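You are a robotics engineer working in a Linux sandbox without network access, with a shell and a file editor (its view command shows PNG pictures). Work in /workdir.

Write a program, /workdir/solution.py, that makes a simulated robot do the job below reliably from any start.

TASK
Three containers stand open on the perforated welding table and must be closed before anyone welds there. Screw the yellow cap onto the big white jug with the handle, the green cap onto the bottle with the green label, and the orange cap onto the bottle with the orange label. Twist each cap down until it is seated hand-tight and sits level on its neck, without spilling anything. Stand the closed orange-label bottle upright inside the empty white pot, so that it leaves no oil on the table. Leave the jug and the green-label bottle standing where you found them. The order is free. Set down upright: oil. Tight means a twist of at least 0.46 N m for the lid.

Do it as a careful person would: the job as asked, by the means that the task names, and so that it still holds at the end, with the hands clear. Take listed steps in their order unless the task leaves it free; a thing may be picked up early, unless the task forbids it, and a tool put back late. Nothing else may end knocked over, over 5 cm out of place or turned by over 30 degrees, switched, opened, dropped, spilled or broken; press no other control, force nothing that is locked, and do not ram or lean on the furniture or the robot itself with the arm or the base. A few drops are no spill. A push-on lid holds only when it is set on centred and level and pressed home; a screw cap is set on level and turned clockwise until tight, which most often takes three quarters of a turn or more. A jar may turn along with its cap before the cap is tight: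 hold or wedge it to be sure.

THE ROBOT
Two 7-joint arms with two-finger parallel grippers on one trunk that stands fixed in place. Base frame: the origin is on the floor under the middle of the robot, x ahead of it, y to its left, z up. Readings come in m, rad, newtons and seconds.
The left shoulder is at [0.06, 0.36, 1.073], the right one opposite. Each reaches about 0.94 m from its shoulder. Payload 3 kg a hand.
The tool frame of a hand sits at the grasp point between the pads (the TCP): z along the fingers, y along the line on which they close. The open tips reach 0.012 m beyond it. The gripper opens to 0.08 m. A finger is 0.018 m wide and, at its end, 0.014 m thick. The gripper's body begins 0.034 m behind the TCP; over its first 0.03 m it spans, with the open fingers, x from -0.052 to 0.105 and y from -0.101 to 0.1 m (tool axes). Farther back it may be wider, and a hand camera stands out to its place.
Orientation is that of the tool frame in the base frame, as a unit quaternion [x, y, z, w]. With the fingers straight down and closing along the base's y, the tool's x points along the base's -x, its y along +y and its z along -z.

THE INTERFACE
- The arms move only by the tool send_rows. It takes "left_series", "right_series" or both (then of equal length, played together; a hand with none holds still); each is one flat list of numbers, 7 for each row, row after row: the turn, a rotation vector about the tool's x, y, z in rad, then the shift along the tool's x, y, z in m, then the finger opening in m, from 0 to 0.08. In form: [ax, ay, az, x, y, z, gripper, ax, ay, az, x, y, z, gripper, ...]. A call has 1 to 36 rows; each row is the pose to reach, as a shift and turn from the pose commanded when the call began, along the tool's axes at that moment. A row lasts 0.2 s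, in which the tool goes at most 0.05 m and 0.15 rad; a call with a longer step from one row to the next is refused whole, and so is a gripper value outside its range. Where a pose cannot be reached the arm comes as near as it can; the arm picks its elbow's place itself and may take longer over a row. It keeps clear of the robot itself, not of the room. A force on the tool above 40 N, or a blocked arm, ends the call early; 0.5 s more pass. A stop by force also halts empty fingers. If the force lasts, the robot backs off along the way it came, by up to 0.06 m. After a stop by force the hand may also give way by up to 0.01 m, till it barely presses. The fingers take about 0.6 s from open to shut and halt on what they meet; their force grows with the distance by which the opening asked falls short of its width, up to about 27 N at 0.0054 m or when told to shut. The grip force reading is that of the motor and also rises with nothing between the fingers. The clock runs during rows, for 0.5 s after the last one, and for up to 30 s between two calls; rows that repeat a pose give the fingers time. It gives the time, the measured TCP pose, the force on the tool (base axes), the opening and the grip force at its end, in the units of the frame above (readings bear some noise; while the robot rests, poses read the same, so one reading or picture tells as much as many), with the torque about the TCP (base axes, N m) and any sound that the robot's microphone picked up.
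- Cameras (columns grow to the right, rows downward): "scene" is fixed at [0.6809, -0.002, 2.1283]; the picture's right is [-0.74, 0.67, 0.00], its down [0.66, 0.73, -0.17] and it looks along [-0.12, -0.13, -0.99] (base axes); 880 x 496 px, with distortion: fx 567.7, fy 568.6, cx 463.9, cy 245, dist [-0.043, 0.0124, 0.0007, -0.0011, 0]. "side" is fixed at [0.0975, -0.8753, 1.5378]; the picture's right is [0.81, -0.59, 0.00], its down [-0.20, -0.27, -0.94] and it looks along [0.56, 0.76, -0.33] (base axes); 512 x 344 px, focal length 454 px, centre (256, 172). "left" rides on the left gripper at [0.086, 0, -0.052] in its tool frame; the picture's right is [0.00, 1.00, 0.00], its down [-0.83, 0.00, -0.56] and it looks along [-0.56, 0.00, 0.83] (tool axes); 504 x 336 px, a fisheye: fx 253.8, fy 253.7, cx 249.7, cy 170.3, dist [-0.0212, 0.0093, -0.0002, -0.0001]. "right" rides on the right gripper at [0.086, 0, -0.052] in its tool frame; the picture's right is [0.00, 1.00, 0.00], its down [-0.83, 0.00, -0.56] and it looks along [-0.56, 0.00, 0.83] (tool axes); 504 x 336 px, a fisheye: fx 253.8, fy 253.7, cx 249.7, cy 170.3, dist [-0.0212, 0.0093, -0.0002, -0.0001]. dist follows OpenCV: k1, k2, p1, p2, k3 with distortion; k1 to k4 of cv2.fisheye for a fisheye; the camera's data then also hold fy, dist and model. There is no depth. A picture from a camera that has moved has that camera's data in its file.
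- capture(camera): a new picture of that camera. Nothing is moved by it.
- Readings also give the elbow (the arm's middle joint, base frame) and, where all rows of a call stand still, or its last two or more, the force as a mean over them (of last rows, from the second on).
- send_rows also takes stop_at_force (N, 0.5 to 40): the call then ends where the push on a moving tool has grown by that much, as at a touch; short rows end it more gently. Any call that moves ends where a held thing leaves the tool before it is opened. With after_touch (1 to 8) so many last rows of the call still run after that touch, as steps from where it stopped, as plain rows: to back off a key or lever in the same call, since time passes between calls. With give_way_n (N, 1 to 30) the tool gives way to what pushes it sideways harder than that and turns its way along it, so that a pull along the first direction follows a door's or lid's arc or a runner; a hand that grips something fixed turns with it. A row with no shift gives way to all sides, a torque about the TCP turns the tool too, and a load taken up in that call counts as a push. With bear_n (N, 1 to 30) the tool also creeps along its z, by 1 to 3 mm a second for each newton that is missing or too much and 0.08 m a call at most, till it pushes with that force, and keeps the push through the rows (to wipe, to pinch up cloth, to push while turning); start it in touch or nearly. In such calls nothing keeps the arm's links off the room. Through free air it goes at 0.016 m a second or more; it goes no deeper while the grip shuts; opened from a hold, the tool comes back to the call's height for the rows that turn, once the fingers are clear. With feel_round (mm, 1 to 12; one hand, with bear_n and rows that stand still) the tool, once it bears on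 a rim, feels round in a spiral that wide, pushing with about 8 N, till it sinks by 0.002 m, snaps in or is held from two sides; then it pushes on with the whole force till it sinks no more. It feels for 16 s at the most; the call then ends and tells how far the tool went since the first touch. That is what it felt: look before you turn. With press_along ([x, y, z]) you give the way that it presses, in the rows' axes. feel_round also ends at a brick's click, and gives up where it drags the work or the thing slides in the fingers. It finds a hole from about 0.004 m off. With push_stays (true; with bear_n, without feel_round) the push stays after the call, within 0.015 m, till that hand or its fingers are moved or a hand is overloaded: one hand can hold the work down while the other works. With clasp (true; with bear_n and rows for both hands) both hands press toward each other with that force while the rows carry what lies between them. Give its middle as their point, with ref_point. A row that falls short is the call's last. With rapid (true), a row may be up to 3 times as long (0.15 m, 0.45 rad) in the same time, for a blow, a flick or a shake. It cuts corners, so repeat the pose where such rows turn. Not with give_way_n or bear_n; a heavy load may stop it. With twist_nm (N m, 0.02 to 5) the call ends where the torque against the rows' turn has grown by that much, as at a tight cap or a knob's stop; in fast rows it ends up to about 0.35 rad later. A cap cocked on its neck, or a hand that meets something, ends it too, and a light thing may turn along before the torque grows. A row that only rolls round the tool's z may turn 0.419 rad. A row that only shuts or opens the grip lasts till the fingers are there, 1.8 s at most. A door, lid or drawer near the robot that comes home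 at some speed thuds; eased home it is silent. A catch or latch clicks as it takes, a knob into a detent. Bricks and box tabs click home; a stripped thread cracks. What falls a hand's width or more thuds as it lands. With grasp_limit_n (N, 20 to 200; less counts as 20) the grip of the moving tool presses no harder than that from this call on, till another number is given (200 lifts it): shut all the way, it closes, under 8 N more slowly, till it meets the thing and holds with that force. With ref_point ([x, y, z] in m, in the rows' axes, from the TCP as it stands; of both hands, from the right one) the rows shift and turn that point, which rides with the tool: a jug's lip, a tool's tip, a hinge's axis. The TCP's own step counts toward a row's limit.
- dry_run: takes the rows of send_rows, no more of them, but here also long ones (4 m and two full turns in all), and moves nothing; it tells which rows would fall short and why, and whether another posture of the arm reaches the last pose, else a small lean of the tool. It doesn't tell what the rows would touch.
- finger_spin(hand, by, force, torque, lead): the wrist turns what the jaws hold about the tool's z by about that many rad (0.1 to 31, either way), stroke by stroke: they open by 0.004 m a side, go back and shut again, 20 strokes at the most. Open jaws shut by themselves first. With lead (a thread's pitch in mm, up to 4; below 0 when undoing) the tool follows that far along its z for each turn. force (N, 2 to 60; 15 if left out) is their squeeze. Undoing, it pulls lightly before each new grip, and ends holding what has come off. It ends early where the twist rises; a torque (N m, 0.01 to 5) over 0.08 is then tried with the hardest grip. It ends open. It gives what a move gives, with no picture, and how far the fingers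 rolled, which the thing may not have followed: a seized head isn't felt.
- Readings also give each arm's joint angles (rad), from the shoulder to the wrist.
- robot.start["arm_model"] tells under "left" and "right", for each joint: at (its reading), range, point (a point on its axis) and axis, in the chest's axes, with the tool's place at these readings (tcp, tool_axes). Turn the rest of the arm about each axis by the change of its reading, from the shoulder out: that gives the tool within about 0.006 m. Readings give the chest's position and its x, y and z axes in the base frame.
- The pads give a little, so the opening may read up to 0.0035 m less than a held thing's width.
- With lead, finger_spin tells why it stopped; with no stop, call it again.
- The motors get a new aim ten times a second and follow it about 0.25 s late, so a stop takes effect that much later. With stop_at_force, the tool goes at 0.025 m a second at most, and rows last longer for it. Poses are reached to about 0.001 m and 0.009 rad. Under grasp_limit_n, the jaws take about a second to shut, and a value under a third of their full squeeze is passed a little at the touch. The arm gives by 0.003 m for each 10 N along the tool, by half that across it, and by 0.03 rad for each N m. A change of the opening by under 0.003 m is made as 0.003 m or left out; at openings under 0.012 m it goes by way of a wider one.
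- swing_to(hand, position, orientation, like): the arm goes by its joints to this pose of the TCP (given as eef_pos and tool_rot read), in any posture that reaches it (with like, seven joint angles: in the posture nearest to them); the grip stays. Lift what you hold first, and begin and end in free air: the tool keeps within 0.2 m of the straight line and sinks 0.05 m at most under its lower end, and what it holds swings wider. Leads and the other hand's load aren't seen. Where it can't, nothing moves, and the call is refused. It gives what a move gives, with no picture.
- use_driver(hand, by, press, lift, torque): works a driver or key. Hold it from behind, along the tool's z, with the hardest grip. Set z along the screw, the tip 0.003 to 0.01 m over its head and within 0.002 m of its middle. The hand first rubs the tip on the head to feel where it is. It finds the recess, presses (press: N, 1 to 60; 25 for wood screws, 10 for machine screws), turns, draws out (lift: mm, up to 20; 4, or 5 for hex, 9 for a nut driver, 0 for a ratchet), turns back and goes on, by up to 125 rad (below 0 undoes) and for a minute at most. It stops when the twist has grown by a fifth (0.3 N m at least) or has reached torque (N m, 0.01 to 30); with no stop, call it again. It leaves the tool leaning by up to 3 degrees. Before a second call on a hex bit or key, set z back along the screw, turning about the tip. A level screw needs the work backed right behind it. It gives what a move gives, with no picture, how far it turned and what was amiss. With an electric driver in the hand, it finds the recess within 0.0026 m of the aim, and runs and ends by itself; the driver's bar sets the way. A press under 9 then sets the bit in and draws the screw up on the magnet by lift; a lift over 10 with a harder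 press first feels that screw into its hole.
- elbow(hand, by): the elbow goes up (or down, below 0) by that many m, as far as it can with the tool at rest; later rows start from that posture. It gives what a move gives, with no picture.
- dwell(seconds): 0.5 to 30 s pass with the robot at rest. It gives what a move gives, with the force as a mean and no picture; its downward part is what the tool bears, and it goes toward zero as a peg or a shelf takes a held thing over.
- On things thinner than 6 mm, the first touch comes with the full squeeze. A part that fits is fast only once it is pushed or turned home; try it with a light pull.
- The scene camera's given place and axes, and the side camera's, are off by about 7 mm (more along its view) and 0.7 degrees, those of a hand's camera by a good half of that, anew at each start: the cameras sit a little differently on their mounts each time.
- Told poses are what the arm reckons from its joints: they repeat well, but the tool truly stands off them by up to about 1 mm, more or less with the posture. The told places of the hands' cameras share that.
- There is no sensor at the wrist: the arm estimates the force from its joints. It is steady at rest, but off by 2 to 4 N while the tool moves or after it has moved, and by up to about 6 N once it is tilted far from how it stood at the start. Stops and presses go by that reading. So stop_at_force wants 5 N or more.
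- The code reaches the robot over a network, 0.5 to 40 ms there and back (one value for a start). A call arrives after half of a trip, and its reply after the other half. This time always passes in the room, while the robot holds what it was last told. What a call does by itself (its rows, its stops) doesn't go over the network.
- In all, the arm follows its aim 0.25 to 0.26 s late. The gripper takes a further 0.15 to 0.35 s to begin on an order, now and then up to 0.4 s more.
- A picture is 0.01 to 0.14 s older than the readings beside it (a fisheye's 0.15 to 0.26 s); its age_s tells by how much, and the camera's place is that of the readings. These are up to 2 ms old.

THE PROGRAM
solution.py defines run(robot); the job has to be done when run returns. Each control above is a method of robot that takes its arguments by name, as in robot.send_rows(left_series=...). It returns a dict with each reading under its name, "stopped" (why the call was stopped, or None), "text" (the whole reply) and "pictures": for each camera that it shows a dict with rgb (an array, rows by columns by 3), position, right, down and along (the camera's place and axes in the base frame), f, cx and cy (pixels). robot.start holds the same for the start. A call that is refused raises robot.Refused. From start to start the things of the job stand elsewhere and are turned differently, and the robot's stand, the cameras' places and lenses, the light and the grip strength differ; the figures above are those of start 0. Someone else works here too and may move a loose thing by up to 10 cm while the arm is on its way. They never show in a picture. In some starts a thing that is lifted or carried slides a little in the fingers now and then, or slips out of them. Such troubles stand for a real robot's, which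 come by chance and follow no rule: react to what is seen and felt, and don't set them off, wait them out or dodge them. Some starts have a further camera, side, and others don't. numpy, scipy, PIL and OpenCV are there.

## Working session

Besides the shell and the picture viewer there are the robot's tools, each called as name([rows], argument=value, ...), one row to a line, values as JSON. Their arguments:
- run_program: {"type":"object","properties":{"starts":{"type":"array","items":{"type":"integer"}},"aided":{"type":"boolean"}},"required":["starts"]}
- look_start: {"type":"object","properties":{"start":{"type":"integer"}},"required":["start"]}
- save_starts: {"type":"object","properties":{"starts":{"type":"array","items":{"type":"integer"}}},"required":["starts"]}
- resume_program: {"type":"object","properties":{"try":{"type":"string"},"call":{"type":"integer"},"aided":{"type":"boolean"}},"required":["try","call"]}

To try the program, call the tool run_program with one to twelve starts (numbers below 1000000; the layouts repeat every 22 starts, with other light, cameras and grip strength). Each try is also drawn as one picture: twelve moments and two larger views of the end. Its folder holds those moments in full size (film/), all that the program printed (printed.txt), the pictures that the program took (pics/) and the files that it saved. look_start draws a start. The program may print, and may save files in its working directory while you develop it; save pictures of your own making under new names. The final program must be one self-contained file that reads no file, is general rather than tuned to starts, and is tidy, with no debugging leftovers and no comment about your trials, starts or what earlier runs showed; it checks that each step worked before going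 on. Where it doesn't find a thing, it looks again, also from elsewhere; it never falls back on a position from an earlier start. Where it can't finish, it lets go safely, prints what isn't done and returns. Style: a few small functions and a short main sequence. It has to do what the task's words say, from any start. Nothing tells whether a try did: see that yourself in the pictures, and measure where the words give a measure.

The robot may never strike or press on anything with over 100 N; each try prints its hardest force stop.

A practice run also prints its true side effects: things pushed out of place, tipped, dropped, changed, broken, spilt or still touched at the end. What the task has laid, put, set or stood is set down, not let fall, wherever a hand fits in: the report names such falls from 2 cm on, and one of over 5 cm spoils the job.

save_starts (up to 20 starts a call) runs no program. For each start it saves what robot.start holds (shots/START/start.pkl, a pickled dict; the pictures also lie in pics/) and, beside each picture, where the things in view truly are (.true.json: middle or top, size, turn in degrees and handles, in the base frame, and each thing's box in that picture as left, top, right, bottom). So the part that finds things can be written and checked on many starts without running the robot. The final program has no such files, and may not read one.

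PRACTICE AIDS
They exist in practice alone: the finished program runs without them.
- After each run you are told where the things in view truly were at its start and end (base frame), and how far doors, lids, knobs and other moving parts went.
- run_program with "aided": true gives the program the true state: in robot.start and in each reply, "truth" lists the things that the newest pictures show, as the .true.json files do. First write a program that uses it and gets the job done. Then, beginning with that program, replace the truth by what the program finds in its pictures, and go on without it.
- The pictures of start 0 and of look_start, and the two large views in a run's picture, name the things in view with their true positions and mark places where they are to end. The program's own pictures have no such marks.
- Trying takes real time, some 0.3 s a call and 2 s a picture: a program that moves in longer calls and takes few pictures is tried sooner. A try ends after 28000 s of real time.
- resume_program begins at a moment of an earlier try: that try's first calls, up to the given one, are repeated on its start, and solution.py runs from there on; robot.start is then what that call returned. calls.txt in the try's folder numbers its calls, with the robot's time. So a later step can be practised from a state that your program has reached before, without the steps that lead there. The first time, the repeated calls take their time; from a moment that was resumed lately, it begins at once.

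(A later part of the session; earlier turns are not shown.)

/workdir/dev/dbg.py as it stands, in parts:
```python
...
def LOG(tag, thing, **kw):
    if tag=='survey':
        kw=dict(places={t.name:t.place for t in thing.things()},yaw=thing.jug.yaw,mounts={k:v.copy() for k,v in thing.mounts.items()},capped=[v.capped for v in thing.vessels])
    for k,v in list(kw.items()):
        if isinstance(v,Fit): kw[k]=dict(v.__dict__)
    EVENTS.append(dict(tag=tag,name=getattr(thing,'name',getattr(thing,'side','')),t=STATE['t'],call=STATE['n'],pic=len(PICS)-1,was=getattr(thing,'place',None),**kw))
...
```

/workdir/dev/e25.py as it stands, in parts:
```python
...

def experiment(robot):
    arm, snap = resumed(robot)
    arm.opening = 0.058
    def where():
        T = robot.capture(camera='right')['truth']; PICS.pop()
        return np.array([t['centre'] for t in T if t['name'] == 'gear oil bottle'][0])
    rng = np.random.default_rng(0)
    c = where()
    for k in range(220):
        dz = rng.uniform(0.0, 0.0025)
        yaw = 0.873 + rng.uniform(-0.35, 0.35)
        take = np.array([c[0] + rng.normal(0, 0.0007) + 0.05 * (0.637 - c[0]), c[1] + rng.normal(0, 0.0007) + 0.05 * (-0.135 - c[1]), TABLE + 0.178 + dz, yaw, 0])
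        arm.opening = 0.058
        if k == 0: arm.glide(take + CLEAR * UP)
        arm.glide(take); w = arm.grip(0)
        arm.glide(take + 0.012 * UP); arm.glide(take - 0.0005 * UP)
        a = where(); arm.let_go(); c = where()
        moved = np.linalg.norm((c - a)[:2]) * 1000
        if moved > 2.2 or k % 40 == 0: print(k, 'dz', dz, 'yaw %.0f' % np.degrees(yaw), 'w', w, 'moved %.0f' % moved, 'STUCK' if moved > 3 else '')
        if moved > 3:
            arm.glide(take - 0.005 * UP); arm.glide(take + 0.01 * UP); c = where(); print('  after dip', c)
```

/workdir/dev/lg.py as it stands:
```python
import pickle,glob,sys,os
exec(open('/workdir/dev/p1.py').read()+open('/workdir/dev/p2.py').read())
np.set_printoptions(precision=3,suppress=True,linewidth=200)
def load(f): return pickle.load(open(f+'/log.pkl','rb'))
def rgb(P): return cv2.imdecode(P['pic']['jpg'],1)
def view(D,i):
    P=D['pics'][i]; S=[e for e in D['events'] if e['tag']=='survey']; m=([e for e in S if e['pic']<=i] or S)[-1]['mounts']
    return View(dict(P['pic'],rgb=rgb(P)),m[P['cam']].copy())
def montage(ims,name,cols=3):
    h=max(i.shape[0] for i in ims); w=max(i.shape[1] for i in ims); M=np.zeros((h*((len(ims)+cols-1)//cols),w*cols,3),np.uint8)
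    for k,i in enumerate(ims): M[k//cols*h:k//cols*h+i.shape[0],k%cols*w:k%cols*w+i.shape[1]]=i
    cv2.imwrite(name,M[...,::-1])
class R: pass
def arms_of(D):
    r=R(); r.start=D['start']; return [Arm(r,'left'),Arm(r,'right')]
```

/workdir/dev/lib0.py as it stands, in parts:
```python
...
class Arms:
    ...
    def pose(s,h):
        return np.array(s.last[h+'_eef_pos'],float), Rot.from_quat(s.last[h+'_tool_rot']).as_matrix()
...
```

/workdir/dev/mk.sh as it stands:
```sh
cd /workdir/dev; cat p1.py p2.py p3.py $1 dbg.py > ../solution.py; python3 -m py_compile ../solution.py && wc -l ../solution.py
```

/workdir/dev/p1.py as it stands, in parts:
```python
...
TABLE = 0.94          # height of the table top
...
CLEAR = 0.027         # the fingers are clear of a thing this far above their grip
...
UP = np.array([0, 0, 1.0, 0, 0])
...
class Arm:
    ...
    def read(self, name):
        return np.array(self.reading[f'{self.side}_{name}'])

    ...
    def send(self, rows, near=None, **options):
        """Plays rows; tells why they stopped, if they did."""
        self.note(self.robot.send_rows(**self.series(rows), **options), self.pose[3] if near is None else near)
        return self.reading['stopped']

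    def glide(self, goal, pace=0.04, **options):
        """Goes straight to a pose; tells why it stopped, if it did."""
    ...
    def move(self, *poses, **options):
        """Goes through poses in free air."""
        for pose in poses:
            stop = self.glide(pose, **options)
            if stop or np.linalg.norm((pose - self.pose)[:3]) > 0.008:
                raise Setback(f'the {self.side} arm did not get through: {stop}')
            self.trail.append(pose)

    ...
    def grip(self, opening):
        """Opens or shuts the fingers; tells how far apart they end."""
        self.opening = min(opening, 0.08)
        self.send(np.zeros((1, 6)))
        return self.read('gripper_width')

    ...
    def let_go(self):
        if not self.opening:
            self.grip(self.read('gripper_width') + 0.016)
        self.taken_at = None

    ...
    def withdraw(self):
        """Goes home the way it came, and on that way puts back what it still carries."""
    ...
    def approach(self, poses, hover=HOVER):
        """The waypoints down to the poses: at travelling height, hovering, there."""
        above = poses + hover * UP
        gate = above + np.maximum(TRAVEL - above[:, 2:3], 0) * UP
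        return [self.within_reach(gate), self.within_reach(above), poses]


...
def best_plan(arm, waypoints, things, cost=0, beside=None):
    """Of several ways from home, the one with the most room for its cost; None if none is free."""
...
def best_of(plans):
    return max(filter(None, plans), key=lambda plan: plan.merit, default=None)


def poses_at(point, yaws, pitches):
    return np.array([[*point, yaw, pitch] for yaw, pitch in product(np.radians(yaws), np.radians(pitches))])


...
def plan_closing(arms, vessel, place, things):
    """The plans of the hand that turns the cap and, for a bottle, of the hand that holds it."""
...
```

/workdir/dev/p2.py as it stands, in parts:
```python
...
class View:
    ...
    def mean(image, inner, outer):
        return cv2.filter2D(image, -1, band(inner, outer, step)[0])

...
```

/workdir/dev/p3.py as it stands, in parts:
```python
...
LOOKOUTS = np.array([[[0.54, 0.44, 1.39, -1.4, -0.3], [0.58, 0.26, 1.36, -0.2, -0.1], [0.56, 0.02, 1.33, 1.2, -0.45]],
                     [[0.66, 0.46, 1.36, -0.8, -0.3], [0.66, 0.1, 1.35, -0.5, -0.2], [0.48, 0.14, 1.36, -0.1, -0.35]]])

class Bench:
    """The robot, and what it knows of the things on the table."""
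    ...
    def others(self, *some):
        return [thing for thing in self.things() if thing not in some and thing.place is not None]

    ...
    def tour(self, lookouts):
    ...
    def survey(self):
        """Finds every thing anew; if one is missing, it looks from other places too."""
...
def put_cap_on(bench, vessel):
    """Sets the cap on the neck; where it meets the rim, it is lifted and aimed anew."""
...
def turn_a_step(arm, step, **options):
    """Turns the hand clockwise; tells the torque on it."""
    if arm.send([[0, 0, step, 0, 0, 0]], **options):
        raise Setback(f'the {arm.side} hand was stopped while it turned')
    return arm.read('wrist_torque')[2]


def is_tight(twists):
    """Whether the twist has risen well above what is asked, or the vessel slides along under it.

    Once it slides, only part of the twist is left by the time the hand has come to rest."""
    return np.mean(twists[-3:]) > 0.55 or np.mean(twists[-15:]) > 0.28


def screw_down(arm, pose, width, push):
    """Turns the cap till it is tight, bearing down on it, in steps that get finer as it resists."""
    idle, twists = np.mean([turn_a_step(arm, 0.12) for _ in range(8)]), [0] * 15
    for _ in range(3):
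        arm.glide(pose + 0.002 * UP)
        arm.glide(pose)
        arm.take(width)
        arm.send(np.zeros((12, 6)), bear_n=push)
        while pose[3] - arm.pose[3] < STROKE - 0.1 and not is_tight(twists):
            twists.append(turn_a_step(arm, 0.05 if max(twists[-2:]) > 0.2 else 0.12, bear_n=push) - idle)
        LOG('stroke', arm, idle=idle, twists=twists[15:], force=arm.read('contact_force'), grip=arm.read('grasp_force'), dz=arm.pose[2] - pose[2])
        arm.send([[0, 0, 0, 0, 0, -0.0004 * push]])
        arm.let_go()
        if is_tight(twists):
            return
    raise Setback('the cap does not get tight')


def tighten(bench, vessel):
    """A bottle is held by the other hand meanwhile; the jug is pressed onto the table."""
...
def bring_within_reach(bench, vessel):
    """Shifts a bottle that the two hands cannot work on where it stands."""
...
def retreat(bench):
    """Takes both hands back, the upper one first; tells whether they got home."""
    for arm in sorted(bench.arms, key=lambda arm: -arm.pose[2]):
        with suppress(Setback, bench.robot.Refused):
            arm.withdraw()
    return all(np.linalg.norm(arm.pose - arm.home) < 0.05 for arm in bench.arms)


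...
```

```bash
cd /workdir; python3 - <<'E'
s=open('dev/p3.py').read()
s=s.replace("[[0.66, 0.46, 1.36, -0.8, -0.3], [0.66, 0.1, 1.35, -0.5, -0.2], [0.48, 0.14, 1.36, -0.1, -0.35]]])","[[0.58, 0.5, 1.33, -0.6, -0.2], [0.58, 0.14, 1.33, -0.6, -0.1], [0.48, 0.16, 1.36, 0.3, -0.3]]])")
s=s.replace("""        LOG('stroke', arm,""","""        if is_tight(twists):
            turn_a_step(arm, 0.15, bear_n=push)
        LOG('stroke', arm, last=arm.read('wrist_torque')[2] - idle,""")
s=s.replace('''"""Turns the cap till it is tight, bearing down on it, in steps that get finer as it resists."""''','''"""Turns the cap, bearing down on it, in steps that get finer as it resists, and ends with a firm one."""''')
open('dev/p3.py','w').write(s)
open('dev/e26.py','w').write('''
def experiment(robot):
    bench = Bench(robot); retreat(bench)
    bench.tour(LOOKOUTS[1]); bench.survey()
    oil = bench.oil
    bring_within_reach(bench, oil)
    rng = np.random.default_rng(int(oil.place[0] * 1e6))
    def where(arm):
        T = robot.capture(camera=arm.side)['truth']; PICS.pop()
        b = [t for t in T if t['name'] == 'gear oil bottle'][0]
        lid = [t for t in T if t['name'] == 'lid' and np.linalg.norm(np.subtract(t['centre'], b['centre'])[:2]) < 0.02]
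        return np.array(b['centre']), b['yaw'], b['tilt'], lid[0]['yaw'] if lid else None
    def cycles(n, dzs, variants):
        plan = plan_closing(bench.arms, oil, oil.place, bench.others(oil))[0]
        arm, (gate, hover, pose, _) = plan.arm, plan.path
        gate, hover = gate - [0, 0, 0, 0, 0], hover - [0, 0, 0, 0, 0]
        arm.opening = oil.width + 0.02
        arm.move(gate, hover); c, byaw, _, lyaw = where(arm); c0 = c
        print('lid turn', None if lyaw is None else (byaw - BY[0] - lyaw - 90) % 360, 'jugs', byaw); BY.append(byaw)
        arm.move(np.r_[c[:2], TABLE + oil.height + 0.023, pose[3] - 0.3, 0])
        for k in range(n):
            dz, v = rng.choice(dzs), rng.choice(variants)
            take = np.r_[c[:2] + rng.normal(0, 0.0006, 2) + 0.05 * (c0 - c)[:2], TABLE + oil.height + dz, pose[3] - rng.uniform(0.1, 0.7), 0]
            arm.opening = oil.width + 0.02
            arm.glide(take)
            arm.opening = 0; arm.send(np.zeros((1, 6)), grasp_limit_n=20 if v == 'soft' else 200)
            w, g = float(arm.read('gripper_width')), float(arm.read('grasp_force'))
            arm.glide(take + 0.012 * UP); arm.glide(take - 0.001 * UP)
            at = arm.pose.copy(); arm.let_go()
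            if v == 'dip': arm.glide(at - 0.008 * UP)
            arm.glide(at + 0.012 * UP)
            before = (byaw, lyaw); c, byaw, tilt, lyaw = where(arm)
            d = Rotation.from_euler('z', -at[3]).apply(c - at[:3])[:2]; lifted = c[2] - c0[2]
            frees = []
            while c[2] - c0[2] > 0.0015 and len(frees) < 4:
                arm.glide(at - 0.008 * UP, stop_at_force=15); arm.glide(at + 0.012 * UP); c, byaw, _, lyaw = where(arm); frees.append(c[2] - c0[2])
            LOG('cycle', oil, capped=oil.capped, dz=dz, v=str(v), w=w, g=g, d=d, lifted=lifted, tilt=tilt, frees=frees, yaw=np.degrees(at[3]), before=before)
        arm.send(np.zeros((1, 6)), grasp_limit_n=200)
        arm.trail = [gate, arm.pose + CLEAR * UP]; arm.withdraw(); oil.place = np.r_[c[:2], TABLE]
    BY = [0]
    cycles(12, [-0.004], ['plain'])
    BY[0] = where(bench.arms[1])[1]
    put_cap_on(bench, oil); tighten(bench, oil)
    cycles(48, [-0.004, 0.001], ['plain', 'soft', 'dip'])
''')
E
sh dev/mk.sh e26.py
```

```text
1055 ../solution.py
```

run_program(starts=[120,121,122,123,124,125,126,127,128,129,130,131], aided=true)

```text
start 120: the program ran to its end; ended at 682 s after 662 calls; force stops 0; side effects: none; picture: runs/035_start120/film.png
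truly, at the start (base frame, m): grease remover jug middle [0.74, -0.508, 1.074], turned 105.0 degrees; coolant concentrate bottle middle [0.647, 0.233, 1.039], turned 167.0 degrees; gear oil bottle middle [0.811, 0.012, 1.029], turned -176.0 degrees; drip pot top [0.811, 0.217, 0.944], turned -89.0 degrees
truly, at the end (base frame, m): grease remover jug middle [0.74, -0.508, 1.074], turned 105.0 degrees; coolant concentrate bottle middle [0.647, 0.233, 1.039], turned 167.0 degrees; gear oil bottle middle [0.747, 0.079, 1.029], turned -178.0 degrees; drip pot top [0.811, 0.217, 0.944], turned -89.0 degrees
lid turn None jugs -176.0
lid turn 269.0 jugs -179.0
t 682.0 cpu 16

start 121: the program ran to its end; ended at 666 s after 673 calls; force stops 0; side effects: none; picture: runs/035_start121/film.png
truly, at the start (base frame, m): grease remover jug middle [0.608, -0.332, 1.074], turned 32.0 degrees; coolant concentrate bottle middle [0.498, 0.28, 1.039], turned -106.0 degrees; gear oil bottle middle [0.683, 0.061, 1.029], turned 78.0 degrees; drip pot top [0.657, 0.336, 0.944], turned -143.0 degrees
truly, at the end (base frame, m): grease remover jug middle [0.608, -0.332, 1.074], turned 32.0 degrees; coolant concentrate bottle middle [0.498, 0.28, 1.039], turned -106.0 degrees; gear oil bottle middle [0.671, 0.059, 1.029], turned 82.0 degrees; drip pot top [0.657, 0.336, 0.944], turned -143.0 degrees
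lid turn None jugs 78.0
lid turn 270.0 jugs 75.0
t 666.2 cpu 13

start 122: the program ran to its end; ended at 671 s after 700 calls; force stops 0; side effects: none; picture: runs/035_start122/film.png
truly, at the start (base frame, m): grease remover jug middle [0.656, -0.465, 1.074], turned -62.0 degrees; coolant concentrate bottle middle [0.796, 0.139, 1.039], turned -87.0 degrees; gear oil bottle middle [0.73, -0.094, 1.029], turned -62.0 degrees; drip pot top [0.603, 0.263, 0.944], turned -91.0 degrees
truly, at the end (base frame, m): grease remover jug middle [0.656, -0.465, 1.074], turned -62.0 degrees; coolant concentrate bottle middle [0.796, 0.139, 1.039], turned -87.0 degrees; gear oil bottle middle [0.704, -0.111, 1.029], turned -60.0 degrees; drip pot top [0.603, 0.263, 0.944], turned -91.0 degrees
lid turn None jugs -62.0
lid turn 269.0 jugs -62.0
t 671.3 cpu 13

start 123: the program ran to its end; ended at 639 s after 678 calls; force stops 0; side effects: none; picture: runs/035_start123/film.png
truly, at the start (base frame, m): grease remover jug middle [0.497, -0.372, 1.074], turned -118.0 degrees; coolant concentrate bottle middle [0.714, 0.276, 1.039], turned -84.0 degrees; gear oil bottle middle [0.607, 0.064, 1.029], turned 130.0 degrees; drip pot top [0.52, 0.442, 0.944], turned 67.0 degrees
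truly, at the end (base frame, m): grease remover jug middle [0.497, -0.372, 1.074], turned -118.0 degrees; coolant concentrate bottle middle [0.714, 0.276, 1.039], turned -84.0 degrees; gear oil bottle middle [0.61, 0.072, 1.029], turned 126.0 degrees; drip pot top [0.52, 0.442, 0.944], turned 67.0 degrees
lid turn None jugs 130.0
lid turn 265.0 jugs 129.0
t 638.5 cpu 14

start 124: the program ran to its end; ended at 623 s after 655 calls; force stops 0; side effects: none; picture: runs/035_start124/film.png
truly, at the start (base frame, m): grease remover jug middle [0.539, -0.535, 1.074], turned 12.0 degrees; coolant concentrate bottle middle [0.618, 0.085, 1.039], turned 128.0 degrees; gear oil bottle middle [0.56, -0.062, 1.029], turned -47.0 degrees; drip pot top [0.607, 0.365, 0.944], turned -57.0 degrees; lid middle [0.45, 0.0, 0.948], turned -90.0 degrees
truly, at the end (base frame, m): grease remover jug middle [0.539, -0.535, 1.074], turned 12.0 degrees; coolant concentrate bottle middle [0.618, 0.085, 1.039], turned 128.0 degrees; gear oil bottle middle [0.56, -0.072, 1.029], turned -43.0 degrees; drip pot top [0.607, 0.365, 0.944], turned -57.0 degrees; lid middle [0.56, -0.072, 1.114], turned 7.0 degrees
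lid turn None jugs -47.0
lid turn 263.0 jugs -43.0
t 622.6 cpu 13

start 125: the program ran to its end; ended at 679 s after 669 calls; force stops 0; side effects: none; picture: runs/035_start125/film.png
truly, at the start (base frame, m): grease remover jug middle [0.637, -0.579, 1.074], turned -32.0 degrees; coolant concentrate bottle middle [0.643, -0.028, 1.039], turned 167.0 degrees; gear oil bottle middle [0.776, -0.019, 1.029], turned 114.0 degrees; drip pot top [0.496, 0.152, 0.944], turned -96.0 degrees
truly, at the end (base frame, m): grease remover jug middle [0.637, -0.579, 1.074], turned -32.0 degrees; coolant concentrate bottle middle [0.643, -0.028, 1.039], turned 167.0 degrees; gear oil bottle middle [0.636, -0.128, 1.029], turned 114.0 degrees; drip pot top [0.496, 0.152, 0.944], turned -96.0 degrees; lid middle [0.636, -0.128, 1.114], turned 9.0 degrees
truly, parts that move: argon cylinder valve turns from 0 (shut) to 180 (open) degrees: 0 at the start, 0 to 0 on the way, 0 at the end; gas flow knob turns from 0 (shut) to 160 (open) degrees: 80 at the start, 80 to 80 on the way, 80 at the end
lid turn None jugs 114.0
lid turn 262.0 jugs 114.0
t 678.5 cpu 15

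start 126: the program ran to its end; ended at 661 s after 682 calls; force stops 0; side effects: none; picture: runs/035_start126/film.png
truly, at the start (base frame, m): grease remover jug middle [0.576, -0.253, 1.074], turned 8.0 degrees; coolant concentrate bottle middle [0.385, 0.166, 1.039], turned 168.0 degrees; gear oil bottle middle [0.677, -0.095, 1.029], turned -25.0 degrees; drip pot top [0.562, 0.184, 0.944], turned -72.0 degrees; drip pot middle [0.562, 0.184, 0.975], turned -72.0 degrees; lid middle [0.45, 0.0, 0.948], turned -90.0 degrees
truly, at the end (base frame, m): grease remover jug middle [0.576, -0.253, 1.074], turned 8.0 degrees; coolant concentrate bottle middle [0.385, 0.166, 1.039], turned 168.0 degrees; gear oil bottle middle [0.65, -0.07, 1.029], turned -18.0 degrees; drip pot top [0.562, 0.184, 0.944], turned -72.0 degrees
lid turn None jugs -25.0
lid turn 269.0 jugs -21.0
t 661.4 cpu 15

start 127: the program ran to its end; ended at 654 s after 661 calls; force stops 0; side effects: none; picture: runs/035_start127/film.png
truly, at the start (base frame, m): grease remover jug middle [0.628, -0.455, 1.074], turned 92.0 degrees; coolant concentrate bottle middle [0.646, 0.143, 1.039], turned 148.0 degrees; gear oil bottle middle [0.651, -0.113, 1.029], turned 46.0 degrees; drip pot top [0.536, 0.322, 0.944], turned 138.0 degrees; lid middle [0.5, 0.05, 0.948], turned -90.0 degrees
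truly, at the end (base frame, m): grease remover jug middle [0.628, -0.455, 1.074], turned 92.0 degrees; coolant concentrate bottle middle [0.646, 0.143, 1.039], turned 148.0 degrees; gear oil bottle middle [0.632, -0.144, 1.029], turned 41.0 degrees; drip pot top [0.536, 0.322, 0.944], turned 138.0 degrees; lid middle [0.632, -0.144, 1.114], turned 6.0 degrees
lid turn None jugs 46.0
lid turn 261.0 jugs 45.0
t 654.2 cpu 13

start 128: the program ran to its end; ended at 645 s after 651 calls; force stops 1, the hardest at 40 N; side effects: none; picture: runs/035_start128/film.png
truly, at the start (base frame, m): grease remover jug middle [0.675, -0.408, 1.074], turned 76.0 degrees; coolant concentrate bottle middle [0.687, 0.082, 1.039], turned -84.0 degrees; gear oil bottle middle [0.671, -0.08, 1.029], turned -10.0 degrees; drip pot top [0.564, 0.384, 0.944], turned 96.0 degrees
truly, at the end (base frame, m): grease remover jug middle [0.675, -0.408, 1.074], turned 76.0 degrees; coolant concentrate bottle middle [0.687, 0.082, 1.039], turned -84.0 degrees; gear oil bottle middle [0.682, -0.074, 1.029], turned -16.0 degrees; drip pot top [0.564, 0.384, 0.944], turned 96.0 degrees
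lid turn None jugs -10.0
lid turn 267.0 jugs -15.0
t 644.5 cpu 13

start 129: the program ran to its end; ended at 195 s after 181 calls; force stops 0; side effects: none; picture: runs/035_start129/film.png
truly, at the start (base frame, m): grease remover jug middle [0.59, -0.461, 1.074], turned 109.0 degrees; coolant concentrate bottle middle [0.615, 0.022, 1.039], turned -122.0 degrees; gear oil bottle middle [0.682, -0.114, 1.029], turned -146.0 degrees; drip pot top [0.508, 0.304, 0.944], turned 79.0 degrees
truly, at the end (base frame, m): grease remover jug middle [0.59, -0.461, 1.074], turned 109.0 degrees; coolant concentrate bottle middle [0.615, 0.022, 1.039], turned -122.0 degrees; gear oil bottle middle [0.681, -0.109, 1.029], turned -146.0 degrees; drip pot top [0.508, 0.304, 0.944], turned 79.0 degrees
truly, parts that move: argon cylinder valve turns from 0 (shut) to 180 (open) degrees: 0 at the start, 0 to 0 on the way, 0 at the end
lid turn None jugs -146.0
Traceback (most recent call last):
  File "solution.py", line 1052, in run
    try: (globals().get('experiment') or job)(Spy(robot))
         ~~~~~~~~~~~~~~~~~~~~~~~~~~~~~~~~~~~~^^^^^^^^^^^^
  File "solution.py", line 1020, in experiment
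    put_cap_on(bench, oil); tighten(bench, oil)
                            ~~~~~~~^^^^^^^^^^^^
  File "solution.py", line 875, in tighten
    raise Setback(f'the {vessel.name} is out of reach')
<run_path>.Setback: the orange-label bottle is out of reach

t 195.2 cpu 10

start 130: the program ran to its end; ended at 685 s after 738 calls; force stops 0; side effects: none; picture: runs/035_start130/film.png
truly, at the start (base frame, m): grease remover jug middle [0.547, -0.377, 1.074], turned 134.0 degrees; coolant concentrate bottle middle [0.43, 0.195, 1.039], turned 103.0 degrees; gear oil bottle middle [0.619, -0.008, 1.029], turned -137.0 degrees; drip pot top [0.49, 0.381, 0.944], turned -124.0 degrees
truly, at the end (base frame, m): grease remover jug middle [0.547, -0.377, 1.074], turned 134.0 degrees; coolant concentrate bottle middle [0.43, 0.195, 1.039], turned 103.0 degrees; gear oil bottle middle [0.565, -0.063, 1.029], turned -154.0 degrees; drip pot top [0.49, 0.381, 0.944], turned -124.0 degrees; lid middle [0.565, -0.063, 1.114], turned -15.0 degrees
lid turn None jugs -137.0
lid turn 264.0 jugs -134.0
t 684.5 cpu 14

start 131: the program ran to its end; ended at 674 s after 680 calls; force stops 0; side effects: none; picture: runs/035_start131/film.png
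truly, at the start (base frame, m): grease remover jug middle [0.595, -0.426, 1.074], turned 157.0 degrees; coolant concentrate bottle middle [0.65, 0.039, 1.039], turned -70.0 degrees; gear oil bottle middle [0.685, -0.091, 1.029], turned -157.0 degrees; drip pot top [0.745, 0.269, 0.944], turned 101.0 degrees
truly, at the end (base frame, m): grease remover jug middle [0.595, -0.426, 1.074], turned 157.0 degrees; coolant concentrate bottle middle [0.65, 0.039, 1.039], turned -70.0 degrees; gear oil bottle middle [0.713, -0.104, 1.029], turned -164.0 degrees; drip pot top [0.745, 0.269, 0.944], turned 101.0 degrees
lid turn None jugs -157.0
lid turn 262.0 jugs -157.0
t 674.0 cpu 13
```

```bash
cd /workdir; cat > /tmp/c.py <<'E'
exec(open('/workdir/dev/lg.py').read())
from collections import defaultdict
G=defaultdict(list)
for f in sorted(glob.glob('/workdir/runs/'+sys.argv[1])):
    D=load(f)
    for e in D['events']:
        if e['tag']=='cycle':
            G[e['capped'],e['dz'],e['v']].append(e)
            if abs(e['d'][1])>0.0045 or e['lifted']>0.0015: print(f[-3:],e['capped'],e['dz'],e['v'],e['w'],e['g'],(e['d']*1000).round(1),'lift %.0f'%(e['lifted']*1000),'tilt',e['tilt'],np.round(e['frees'],3),'rel yaw',None if e['before'][1] is None else round((e['yaw']-e['before'][1])%90))
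for k,E in sorted(G.items()):
    d=np.array([e['d'] for e in E])*1000
    print(k,len(E),'grip %.0f w %.4f'%(np.mean([e['g'] for e in E]),np.mean([e['w'] for e in E])),'along>3',(abs(d[:,1])>3).sum(),'>5',(abs(d[:,1])>5).sum(),'across>3',(abs(d[:,0])>3).sum(),'lifted',sum(e['lifted']>0.0015 for e in E))
E
python3 /tmp/c.py '035_*'; python3 dev/rep.py '035_*' stroke stop | cut -c1-260; python3 - <<'E'
import pickle,glob
for f in sorted(glob.glob('/workdir/runs/035*/log.pkl')):
    print([round(float(e['last']),2) for e in pickle.load(open(f,'rb'))['events'] if e['tag']=='stroke'][-1:],end=' ')
E
```

```text
120 True 0.001 soft 0.0368 18.3 [-1.1 -5.7] lift 0 tilt 0 [] rel yaw 56
121 True -0.004 soft 0.0369 18.7 [1.4 5. ] lift 10 tilt 2 [0.005 0.004 0.006 0.003] rel yaw 31
121 True 0.001 plain 0.0371 30.5 [2.1 7.2] lift 19 tilt 1 [0.015 0.016 0.001] rel yaw 42
121 True 0.001 dip 0.0367 31.0 [-1.9  6.1] lift 0 tilt 0 [] rel yaw 32
122 True -0.004 dip 0.0366 39.0 [0.1 7. ] lift 4 tilt 1 [0.006 0.006 0.004 0.006] rel yaw 35
122 True 0.001 dip 0.0366 38.7 [1.  6.8] lift 11 tilt 1 [0.012 0.012 0.012 0.011] rel yaw 17
122 True -0.004 plain 0.0366 38.4 [0.5 7.7] lift 9 tilt 1 [0.005 0.004 0.005 0.005] rel yaw 69
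122 True 0.001 soft 0.0366 19.3 [1.1 8.1] lift 16 tilt 0 [0.011 0.011 0.012 0.012] rel yaw 26
122 True 0.001 soft 0.0374 18.3 [ 1.  10.9] lift 1 tilt 2 [] rel yaw 37
123 True 0.001 plain 0.0369 32.6 [ 0.7 -4.9] lift 0 tilt 0 [] rel yaw 77
124 True -0.004 dip 0.0374 37.2 [-0.5  9.1] lift 0 tilt 1 [] rel yaw 31
124 True -0.004 soft 0.0374 18.0 [ 1.7 11.2] lift 1 tilt 1 [] rel yaw 60
124 True 0.001 plain 0.0364 36.9 [0.1 8.4] lift 0 tilt 0 [] rel yaw 59
125 True 0.001 soft 0.0371 19.1 [2.  4.6] lift 0 tilt 0 [] rel yaw 48
125 True 0.001 plain 0.0364 32.2 [0.2 9.2] lift 0 tilt 1 [] rel yaw 36
126 True -0.004 soft 0.037 18.8 [  0.3 -10.1] lift 1 tilt 1 [] rel yaw 30
127 True -0.004 plain 0.0372 29.8 [-1.1  8.8] lift 9 tilt 0 [0.] rel yaw 35
127 True -0.004 plain 0.0374 30.0 [ 0.8 12.5] lift 1 tilt 3 [] rel yaw 35
127 True -0.004 plain 0.0369 30.0 [ 0.7 11.7] lift 1 tilt 2 [] rel yaw 37
127 True 0.001 dip 0.0369 29.6 [-0.2  5.2] lift 0 tilt 0 [] rel yaw 53
127 True -0.004 dip 0.0372 30.2 [-0.5  7.9] lift 3 tilt 1 [0.005 0.004 0.005 0.004] rel yaw 51
127 True 0.001 dip 0.0374 30.2 [-1.5  9.8] lift 1 tilt 1 [] rel yaw 56
130 True -0.004 dip 0.037 37.8 [0.7 5.4] lift 3 tilt 1 [0.004 0.005 0.004 0.003] rel yaw 55
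130 True -0.004 plain 0.037 37.2 [-0.2  6.5] lift 8 tilt 1 [0.005 0.004 0.004 0.005] rel yaw 46
130 True 0.001 dip 0.0372 38.2 [1.  7.5] lift 14 tilt 0 [0.014 0.001] rel yaw 51
130 True -0.004 plain 0.0375 37.7 [-1.7 -9.7] lift 0 tilt 0 [] rel yaw 78
130 True -0.004 plain 0.0372 38.0 [ 0.4 10.1] lift 1 tilt 1 [] rel yaw 78
130 True -0.004 dip 0.037 38.5 [-0.1  7.6] lift 2 tilt 1 [0.005 0.004 0.003 0.005] rel yaw 58
130 True 0.001 plain 0.037 37.5 [-1.7  8.2] lift 0 tilt 1 [] rel yaw 54
130 True -0.004 dip 0.037 38.0 [1.4 8.4] lift 2 tilt 1 [0.004 0.004 0.005 0.005] rel yaw 67
130 True -0.004 dip 0.0367 37.9 [0.6 7.6] lift 1 tilt 0 [] rel yaw 62
130 True 0.001 plain 0.0367 38.1 [-0.3  7.7] lift 17 tilt 1 [0.014 0.013 0.014 0.014] rel yaw 74
130 True 0.001 plain 0.0369 38.2 [0.4 8.7] lift 17 tilt 0 [0.012 0.013 0.012 0.013] rel yaw 66
130 True -0.004 plain 0.0379 37.8 [-3.9 13.6] lift 1 tilt 4 [] rel yaw 45
130 True 0.001 soft 0.0374 18.2 [2.5 8.3] lift 0 tilt 0 [] rel yaw 72
130 True -0.004 plain 0.0375 37.9 [0.8 9.6] lift 0 tilt 1 [] rel yaw 74
130 True -0.004 plain 0.0374 38.0 [2.8 9.1] lift 1 tilt 2 [] rel yaw 82
130 True 0.001 dip 0.0366 38.0 [0.9 6.4] lift 0 tilt 0 [] rel yaw 69
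131 True -0.004 dip 0.037 37.0 [-1.1  6.9] lift 2 tilt 1 [0.004 0.005 0.004 0.005] rel yaw 33
131 True -0.004 plain 0.037 37.0 [-1.9  7.5] lift 10 tilt 1 [0.004 0.005 0.001] rel yaw 45
131 True -0.004 dip 0.0366 36.9 [-1.3 -5.1] lift 1 tilt 1 [] rel yaw 43
131 True -0.004 soft 0.037 18.8 [-1.4 -6.4] lift 10 tilt 1 [0.006 0.005 0.004 0.004] rel yaw 16
131 True 0.001 plain 0.037 36.4 [ -4.8 -11. ] lift 1 tilt 2 [] rel yaw 53
131 True 0.001 plain 0.0366 36.0 [-0.2 -5. ] lift 0 tilt 0 [] rel yaw 50
(np.False_, np.float64(-0.004), 'plain') 144 grip 34 w 0.0315 along>3 0 >5 0 across>3 1 lifted 0
(True, np.float64(-0.004), 'dip') 99 grip 34 w 0.0374 along>3 9 >5 9 across>3 4 lifted 6
(True, np.float64(-0.004), 'plain') 75 grip 34 w 0.0374 along>3 11 >5 11 across>3 2 lifted 4
(True, np.float64(-0.004), 'soft') 82 grip 19 w 0.0374 along>3 4 >5 4 across>3 0 lifted 2
(True, np.float64(0.001), 'dip') 84 grip 34 w 0.0367 along>3 10 >5 6 across>3 1 lifted 2
(True, np.float64(0.001), 'plain') 97 grip 34 w 0.0367 along>3 11 >5 7 across>3 2 lifted 3
(True, np.float64(0.001), 'soft') 91 grip 19 w 0.0369 along>3 6 >5 4 across>3 2 lifted 1
== 035_start120 lid turn None jugs -176.0 | lid turn 269.0 jugs -179.0 | t 682.0 cpu 16
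 277 c254 p22 stroke left idle 0.13 grip 29 dz -2.2 [-1.9  2.7  9.1] 21 mean -0.09 -11 -17 -1 -9 -11 -5 -8 4 5 8 -21 -3
 307 c284 p22 stroke left idle 0.13 grip 29 dz -1.9 [-0.5  3.7  9.8] 43 mean -0.09 -23 -5 -3 4 14 28 41 40 50 50 61 65
== 035_start121 lid turn None jugs 78.0 | lid turn 270.0 jugs 75.0 | t 666.2 cpu 13
 247 c233 p21 stroke right idle 0.10 grip 30 dz -1.1 [ 4.8 -0.9  8.0] 21 mean 0.00 3 6 -8 -6 -0 -3 -2 4 9 15 -7 4
 277 c263 p21 stroke right idle 0.10 grip 31 dz -1.5 [ 2.7 -2.4  9.5] 43 mean 0.00 -3 2 11 5 28 37 43 51 50 52 60 66
== 035_start122 lid turn None jugs -62.0 | lid turn 269.0 jugs -62.0 | t 671.3 cpu 13
 253 c241 p22 stroke right idle -0.07 grip 39 dz -1.2 [-1.0 -0.5  6.8] 22 mean 0.01 -8 -4 -14 -6 9 23 7 5 -18 11 9 -15
 280 c268 p22 stroke right idle -0.07 grip 39 dz -1.7 [ 1.1 -1.0  8.2] 41 mean 0.01 10 -7 5 10 -13 3 -1 7 50 50 53 80
== 035_start123 lid turn None jugs 130.0 | lid turn 265.0 jugs 129.0 | t 638.5 cpu 14
 262 c266 p24 stroke right idle 0.11 grip 32 dz -1.1 [-0.4  1.9  6.8] 21 mean 0.03 10 12 13 5 -1 4 8 10 -7 -9 1 -3
 289 c294 p24 stroke right idle 0.11 grip 32 dz -1.8 [ 0.6 -0.8  6.1] 41 mean 0.03 -1 -9 -14 -9 -3 -2 16 41 45 48 54 69
== 035_start124 lid turn None jugs -47.0 | lid turn 263.0 jugs -43.0 | t 622.6 cpu 13
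 242 c241 p21 stroke right idle 0.02 grip 37 dz -1.1 [ 0.7 -2.2  6.0] 21 mean -0.01 2 -5 -7 -1 -5 2 11 1 9 -1 -5 -7
 270 c270 p21 stroke right idle 0.02 grip 37 dz -2.1 [1.5 0.2 5.8] 42 mean -0.01 5 -13 -16 -10 -2 8 38 59 56 44 65 60
== 035_start125 lid turn None jugs 114.0 | lid turn 262.0 jugs 114.0 | t 678.5 cpu 15
 283 c259 p22 stroke right idle -0.02 grip 32 dz -1.5 [-1.3 -0.4  8.1] 21 mean 0.01 2 -2 3 -6 -13 5 4 -5 3 12 6 5
 310 c286 p22 stroke right idle -0.02 grip 32 dz -1.5 [ 3.3 -0.2  5.4] 40 mean 0.01 10 3 5 -2 -7 -4 0 24 38 52 73 66
== 035_start126 lid turn None jugs -25.0 | lid turn 269.0 jugs -21.0 | t 661.4 cpu 15
 274 c269 p23 stroke left idle -0.03 grip 38 dz -2.3 [ 0.8 -0.5  8.4] 21 mean -0.00 1 -6 2 8 9 -6 5 -10 -11 2 -10 -15
 302 c296 p23 stroke left idle -0.03 grip 38 dz -1.6 [1.3 0.7 8.3] 40 mean -0.00 4 -4 5 -9 -4 -3 -2 7 39 42 66 65
== 035_start127 lid turn None jugs 46.0 | lid turn 261.0 jugs 45.0 | t 654.2 cpu 13
 258 c236 p21 stroke right idle -0.08 grip 29 dz -1.4 [-0.9 -1.0  8.2] 21 mean -0.00 -10 1 2 -3 -3 3 0 3 12 3 -3 12
 286 c264 p21 stroke right idle -0.08 grip 30 dz -1.8 [ 1.0 -0.4  6.8] 41 mean -0.00 -5 2 1 1 24 -4 12 18 28 52 62 56
== 035_start128 lid turn None jugs -10.0 | lid turn 267.0 jugs -15.0 | t 644.5 cpu 13
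 154 c142 p17 stop  {'why': 'stopped in row 1 (right hand): the force on the tool passed its limit at 40 N (the readings are from after the stop); the commanded pose is now the measured one', 'pos': [0.673, -0.0783, 1.1142], 'force': [-1.2, -0.9, -4.6], 'sound
 254 c235 p21 stroke right idle 0.01 grip 33 dz -1.4 [-3.1  1.4  6.4] 21 mean -0.01 8 11 -9 -2 -4 -4 -9 1 2 -5 1 -3
 281 c263 p21 stroke right idle 0.01 grip 33 dz -1.5 [ 2.2 -0.9  7.3] 41 mean -0.01 -4 -8 -4 7 -6 -8 19 38 48 50 61 60
== 035_start129 lid turn None jugs -146.0 | Traceback (most recent call last): |   File "solution.py", line 1052, in run |     try: (globals().get('experiment') or job)(Spy(robot)) |          ~~~~~~~~~~~~~~~~~~~~~~~~~~~~~~~~~~~~^^^^^^^^^^^^ |   File "solution.
== 035_start130 lid turn None jugs -137.0 | lid turn 264.0 jugs -134.0 | t 684.5 cpu 14
 247 c244 p21 stroke right idle 0.26 grip 38 dz -1.8 [-1.5 -2.6  6.5] 21 mean -0.08 -1 -15 -8 -14 -4 -11 1 7 -13 -16 -27 -19
 274 c272 p21 stroke right idle 0.26 grip 38 dz -2.1 [ 2.2 -0.9  9.1] 41 mean -0.08 -10 -8 -5 -1 -8 -5 12 21 37 51 66 70
== 035_start131 lid turn None jugs -157.0 | lid turn 262.0 jugs -157.0 | t 674.0 cpu 13
 253 c236 p21 stroke right idle 0.09 grip 37 dz -0.8 [ 1.0 -1.1  8.7] 21 mean 0.04 -3 5 11 4 1 -8 -5 1 -2 14 3 6
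 282 c265 p21 stroke right idle 0.09 grip 37 dz -2.0 [ 1.6 -1.4  7.5] 42 mean 0.04 -22 -4 -5 -1 7 18 41 47 33 59 57 55
[0.5] [0.82] [0.82] [0.71] [0.7] [0.5] [1.03] [0.43] [0.75] [] [0.61] [0.63] 
```

```bash
cd /workdir; cat > /tmp/d.py <<'E'
exec(open('/workdir/dev/lg.py').read())
A=[]
for f in sorted(glob.glob('/workdir/runs/035*')):
    D=load(f); C=[e for e in D['events'] if e['tag']=='cycle' and e['capped']]
    for e,n in zip(C,C[1:]):
        if e['before'][1] is not None and n['before'][1] is not None: A.append((e['yaw']-e['before'][1],e['yaw']-n['before'][1],abs(e['d'][1])>0.004,e['w'],e['dz'],e['v']=='soft',e['d'][1],e['d'][0]))
A=np.array(A,float); S=A[:,2]>0
for N in range(6,41):
    z=np.exp(1j*np.radians(A[:,0])*N); z2=np.exp(1j*np.radians(A[:,1])*N)
    print(N,'stuck R %.2f all %.2f | after: stuck %.2f all %.2f | width corr %.2f'%(abs(z[S].mean()),abs(z.mean()),abs(z2[S].mean()),abs(z2.mean()),abs(((A[:,3]-A[:,3].mean())*z).mean())/A[:,3].std()))
print(np.histogram((A[:,1]-A[:,0]+180)%360-180,np.arange(-10.5,11))[0])
E
python3 /tmp/d.py
```

```text
6 stuck R 0.12 all 0.23 | after: stuck 0.21 all 0.24 | width corr 0.06
7 stuck R 0.09 all 0.11 | after: stuck 0.17 all 0.11 | width corr 0.06
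8 stuck R 0.11 all 0.07 | after: stuck 0.19 all 0.07 | width corr 0.03
9 stuck R 0.12 all 0.07 | after: stuck 0.22 all 0.07 | width corr 0.02
10 stuck R 0.16 all 0.05 | after: stuck 0.26 all 0.05 | width corr 0.04
11 stuck R 0.12 all 0.05 | after: stuck 0.24 all 0.04 | width corr 0.06
12 stuck R 0.06 all 0.04 | after: stuck 0.16 all 0.02 | width corr 0.03
13 stuck R 0.11 all 0.08 | after: stuck 0.13 all 0.06 | width corr 0.09
14 stuck R 0.06 all 0.10 | after: stuck 0.20 all 0.08 | width corr 0.12
15 stuck R 0.13 all 0.07 | after: stuck 0.31 all 0.06 | width corr 0.07
16 stuck R 0.22 all 0.02 | after: stuck 0.33 all 0.01 | width corr 0.07
17 stuck R 0.20 all 0.06 | after: stuck 0.31 all 0.05 | width corr 0.11
18 stuck R 0.18 all 0.05 | after: stuck 0.31 all 0.03 | width corr 0.08
19 stuck R 0.18 all 0.02 | after: stuck 0.26 all 0.03 | width corr 0.03
20 stuck R 0.16 all 0.01 | after: stuck 0.20 all 0.02 | width corr 0.06
21 stuck R 0.14 all 0.05 | after: stuck 0.16 all 0.04 | width corr 0.04
22 stuck R 0.16 all 0.05 | after: stuck 0.15 all 0.05 | width corr 0.00
23 stuck R 0.18 all 0.06 | after: stuck 0.13 all 0.06 | width corr 0.03
24 stuck R 0.15 all 0.05 | after: stuck 0.12 all 0.06 | width corr 0.03
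25 stuck R 0.12 all 0.03 | after: stuck 0.18 all 0.03 | width corr 0.01
26 stuck R 0.15 all 0.05 | after: stuck 0.18 all 0.05 | width corr 0.03
27 stuck R 0.12 all 0.05 | after: stuck 0.07 all 0.05 | width corr 0.04
28 stuck R 0.05 all 0.06 | after: stuck 0.06 all 0.05 | width corr 0.02
29 stuck R 0.03 all 0.03 | after: stuck 0.05 all 0.02 | width corr 0.02
30 stuck R 0.02 all 0.02 | after: stuck 0.09 all 0.04 | width corr 0.01
31 stuck R 0.04 all 0.05 | after: stuck 0.17 all 0.06 | width corr 0.02
32 stuck R 0.06 all 0.04 | after: stuck 0.19 all 0.05 | width corr 0.02
33 stuck R 0.05 all 0.01 | after: stuck 0.22 all 0.01 | width corr 0.02
34 stuck R 0.08 all 0.01 | after: stuck 0.19 all 0.02 | width corr 0.02
35 stuck R 0.10 all 0.02 | after: stuck 0.16 all 0.00 | width corr 0.02
36 stuck R 0.11 all 0.05 | after: stuck 0.18 all 0.03 | width corr 0.02
37 stuck R 0.16 all 0.04 | after: stuck 0.11 all 0.03 | width corr 0.03
38 stuck R 0.18 all 0.02 | after: stuck 0.03 all 0.01 | width corr 0.02
39 stuck R 0.15 all 0.04 | after: stuck 0.09 all 0.02 | width corr 0.01
40 stuck R 0.13 all 0.06 | after: stuck 0.04 all 0.03 | width corr 0.03
[  1   0   2   0   0   0   0   1   1  68 363  68   2   0   3   1   0   0   0   0   2]
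```

```bash
cd /workdir; cat > dev/e27.py <<'E'

def experiment(robot):
    bench = Bench(robot); retreat(bench)
    bench.survey()
    oil = bench.oil
    bring_within_reach(bench, oil)
    rng = np.random.default_rng(int(oil.place[0] * 1e6))
    def where(arm):
        T = robot.capture(camera=arm.side)['truth']; PICS.pop()
        b = [t for t in T if t['name'] == 'gear oil bottle'][0]
        return np.array(b['centre']), b['tilt']
    put_cap_on(bench, oil)
    try: tighten(bench, oil)
    except Setback:
        bring_within_reach(bench, oil); tighten(bench, oil)
    take = poses_at(oil.place + [0, 0, oil.grip], range(-180, 181, 10), (-20, 20))
    plan = best_of(best_plan(arm, [*arm.approach(take), take - 0.02 * UP, take * [1, 1, 1, 1, 0]], bench.others(oil)) for arm in bench.arms)
    arm, (gate, hover, pose, *_) = plan.arm, plan.path
    arm.opening = oil.width + 0.02
    arm.move(gate, hover); c, _ = where(arm); c0 = c
    arm.move(np.r_[c[:2], TABLE + oil.height + 0.023, pose[3:]])
    for k in range(66):
        v = rng.choice(['plain', 'pitch', 'offset', 'slow', 'press', 'deep'])
        yaw = pose[3] + rng.uniform(-0.2, 0.2)
        off = 0.004 * rng.choice([-1, 1]) * np.array([np.cos(yaw), np.sin(yaw)]) if v == 'offset' else 0
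        take = np.r_[c[:2] + rng.normal(0, 0.0006, 2) + 0.05 * (c0 - c)[:2] + off, TABLE + oil.grip, yaw, pose[4] if v == 'pitch' else 0]
        arm.opening = oil.width + 0.02
        arm.glide(take); w = float(arm.grip(0)); g = float(arm.read('grasp_force'))
        arm.glide(take + 0.012 * UP); arm.glide(take - (0.006 if v == 'press' else 0.001) * UP)
        at = arm.pose.copy(); f = arm.read('contact_force')
        if v == 'slow':
            for extra in -0.001, 0.002, 0.005: arm.grip(w + extra)
            arm.grip(w + 0.016)
        else: arm.let_go()
        if v == 'deep': arm.glide(at - 0.02 * UP, pace=0.01); f = arm.read('contact_force')
        arm.glide(at + 0.012 * UP)
        c, tilt = where(arm)
        d = Rotation.from_euler('z', -at[3]).apply(c - at[:3] + np.r_[off + np.zeros(2), 0])[:2]; lifted = c[2] - c0[2]
        frees = []
        while c[2] - c0[2] > 0.0015 and len(frees) < 6:
            arm.glide(at - 0.02 * UP, pace=0.01); ff = arm.read('contact_force')[2]; arm.glide(at + 0.012 * UP); c, _ = where(arm); frees += [c[2] - c0[2], ff]
        LOG('cycle', oil, capped=True, dz=0, v=str(v), w=w, g=g, d=d, lifted=lifted, tilt=tilt, frees=frees, yaw=np.degrees(at[3]), before=(0, f[2]))
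    arm.trail = [gate, arm.pose + CLEAR * UP]; arm.withdraw()
E
sh dev/mk.sh e27.py
```

```text
1054 ../solution.py
```

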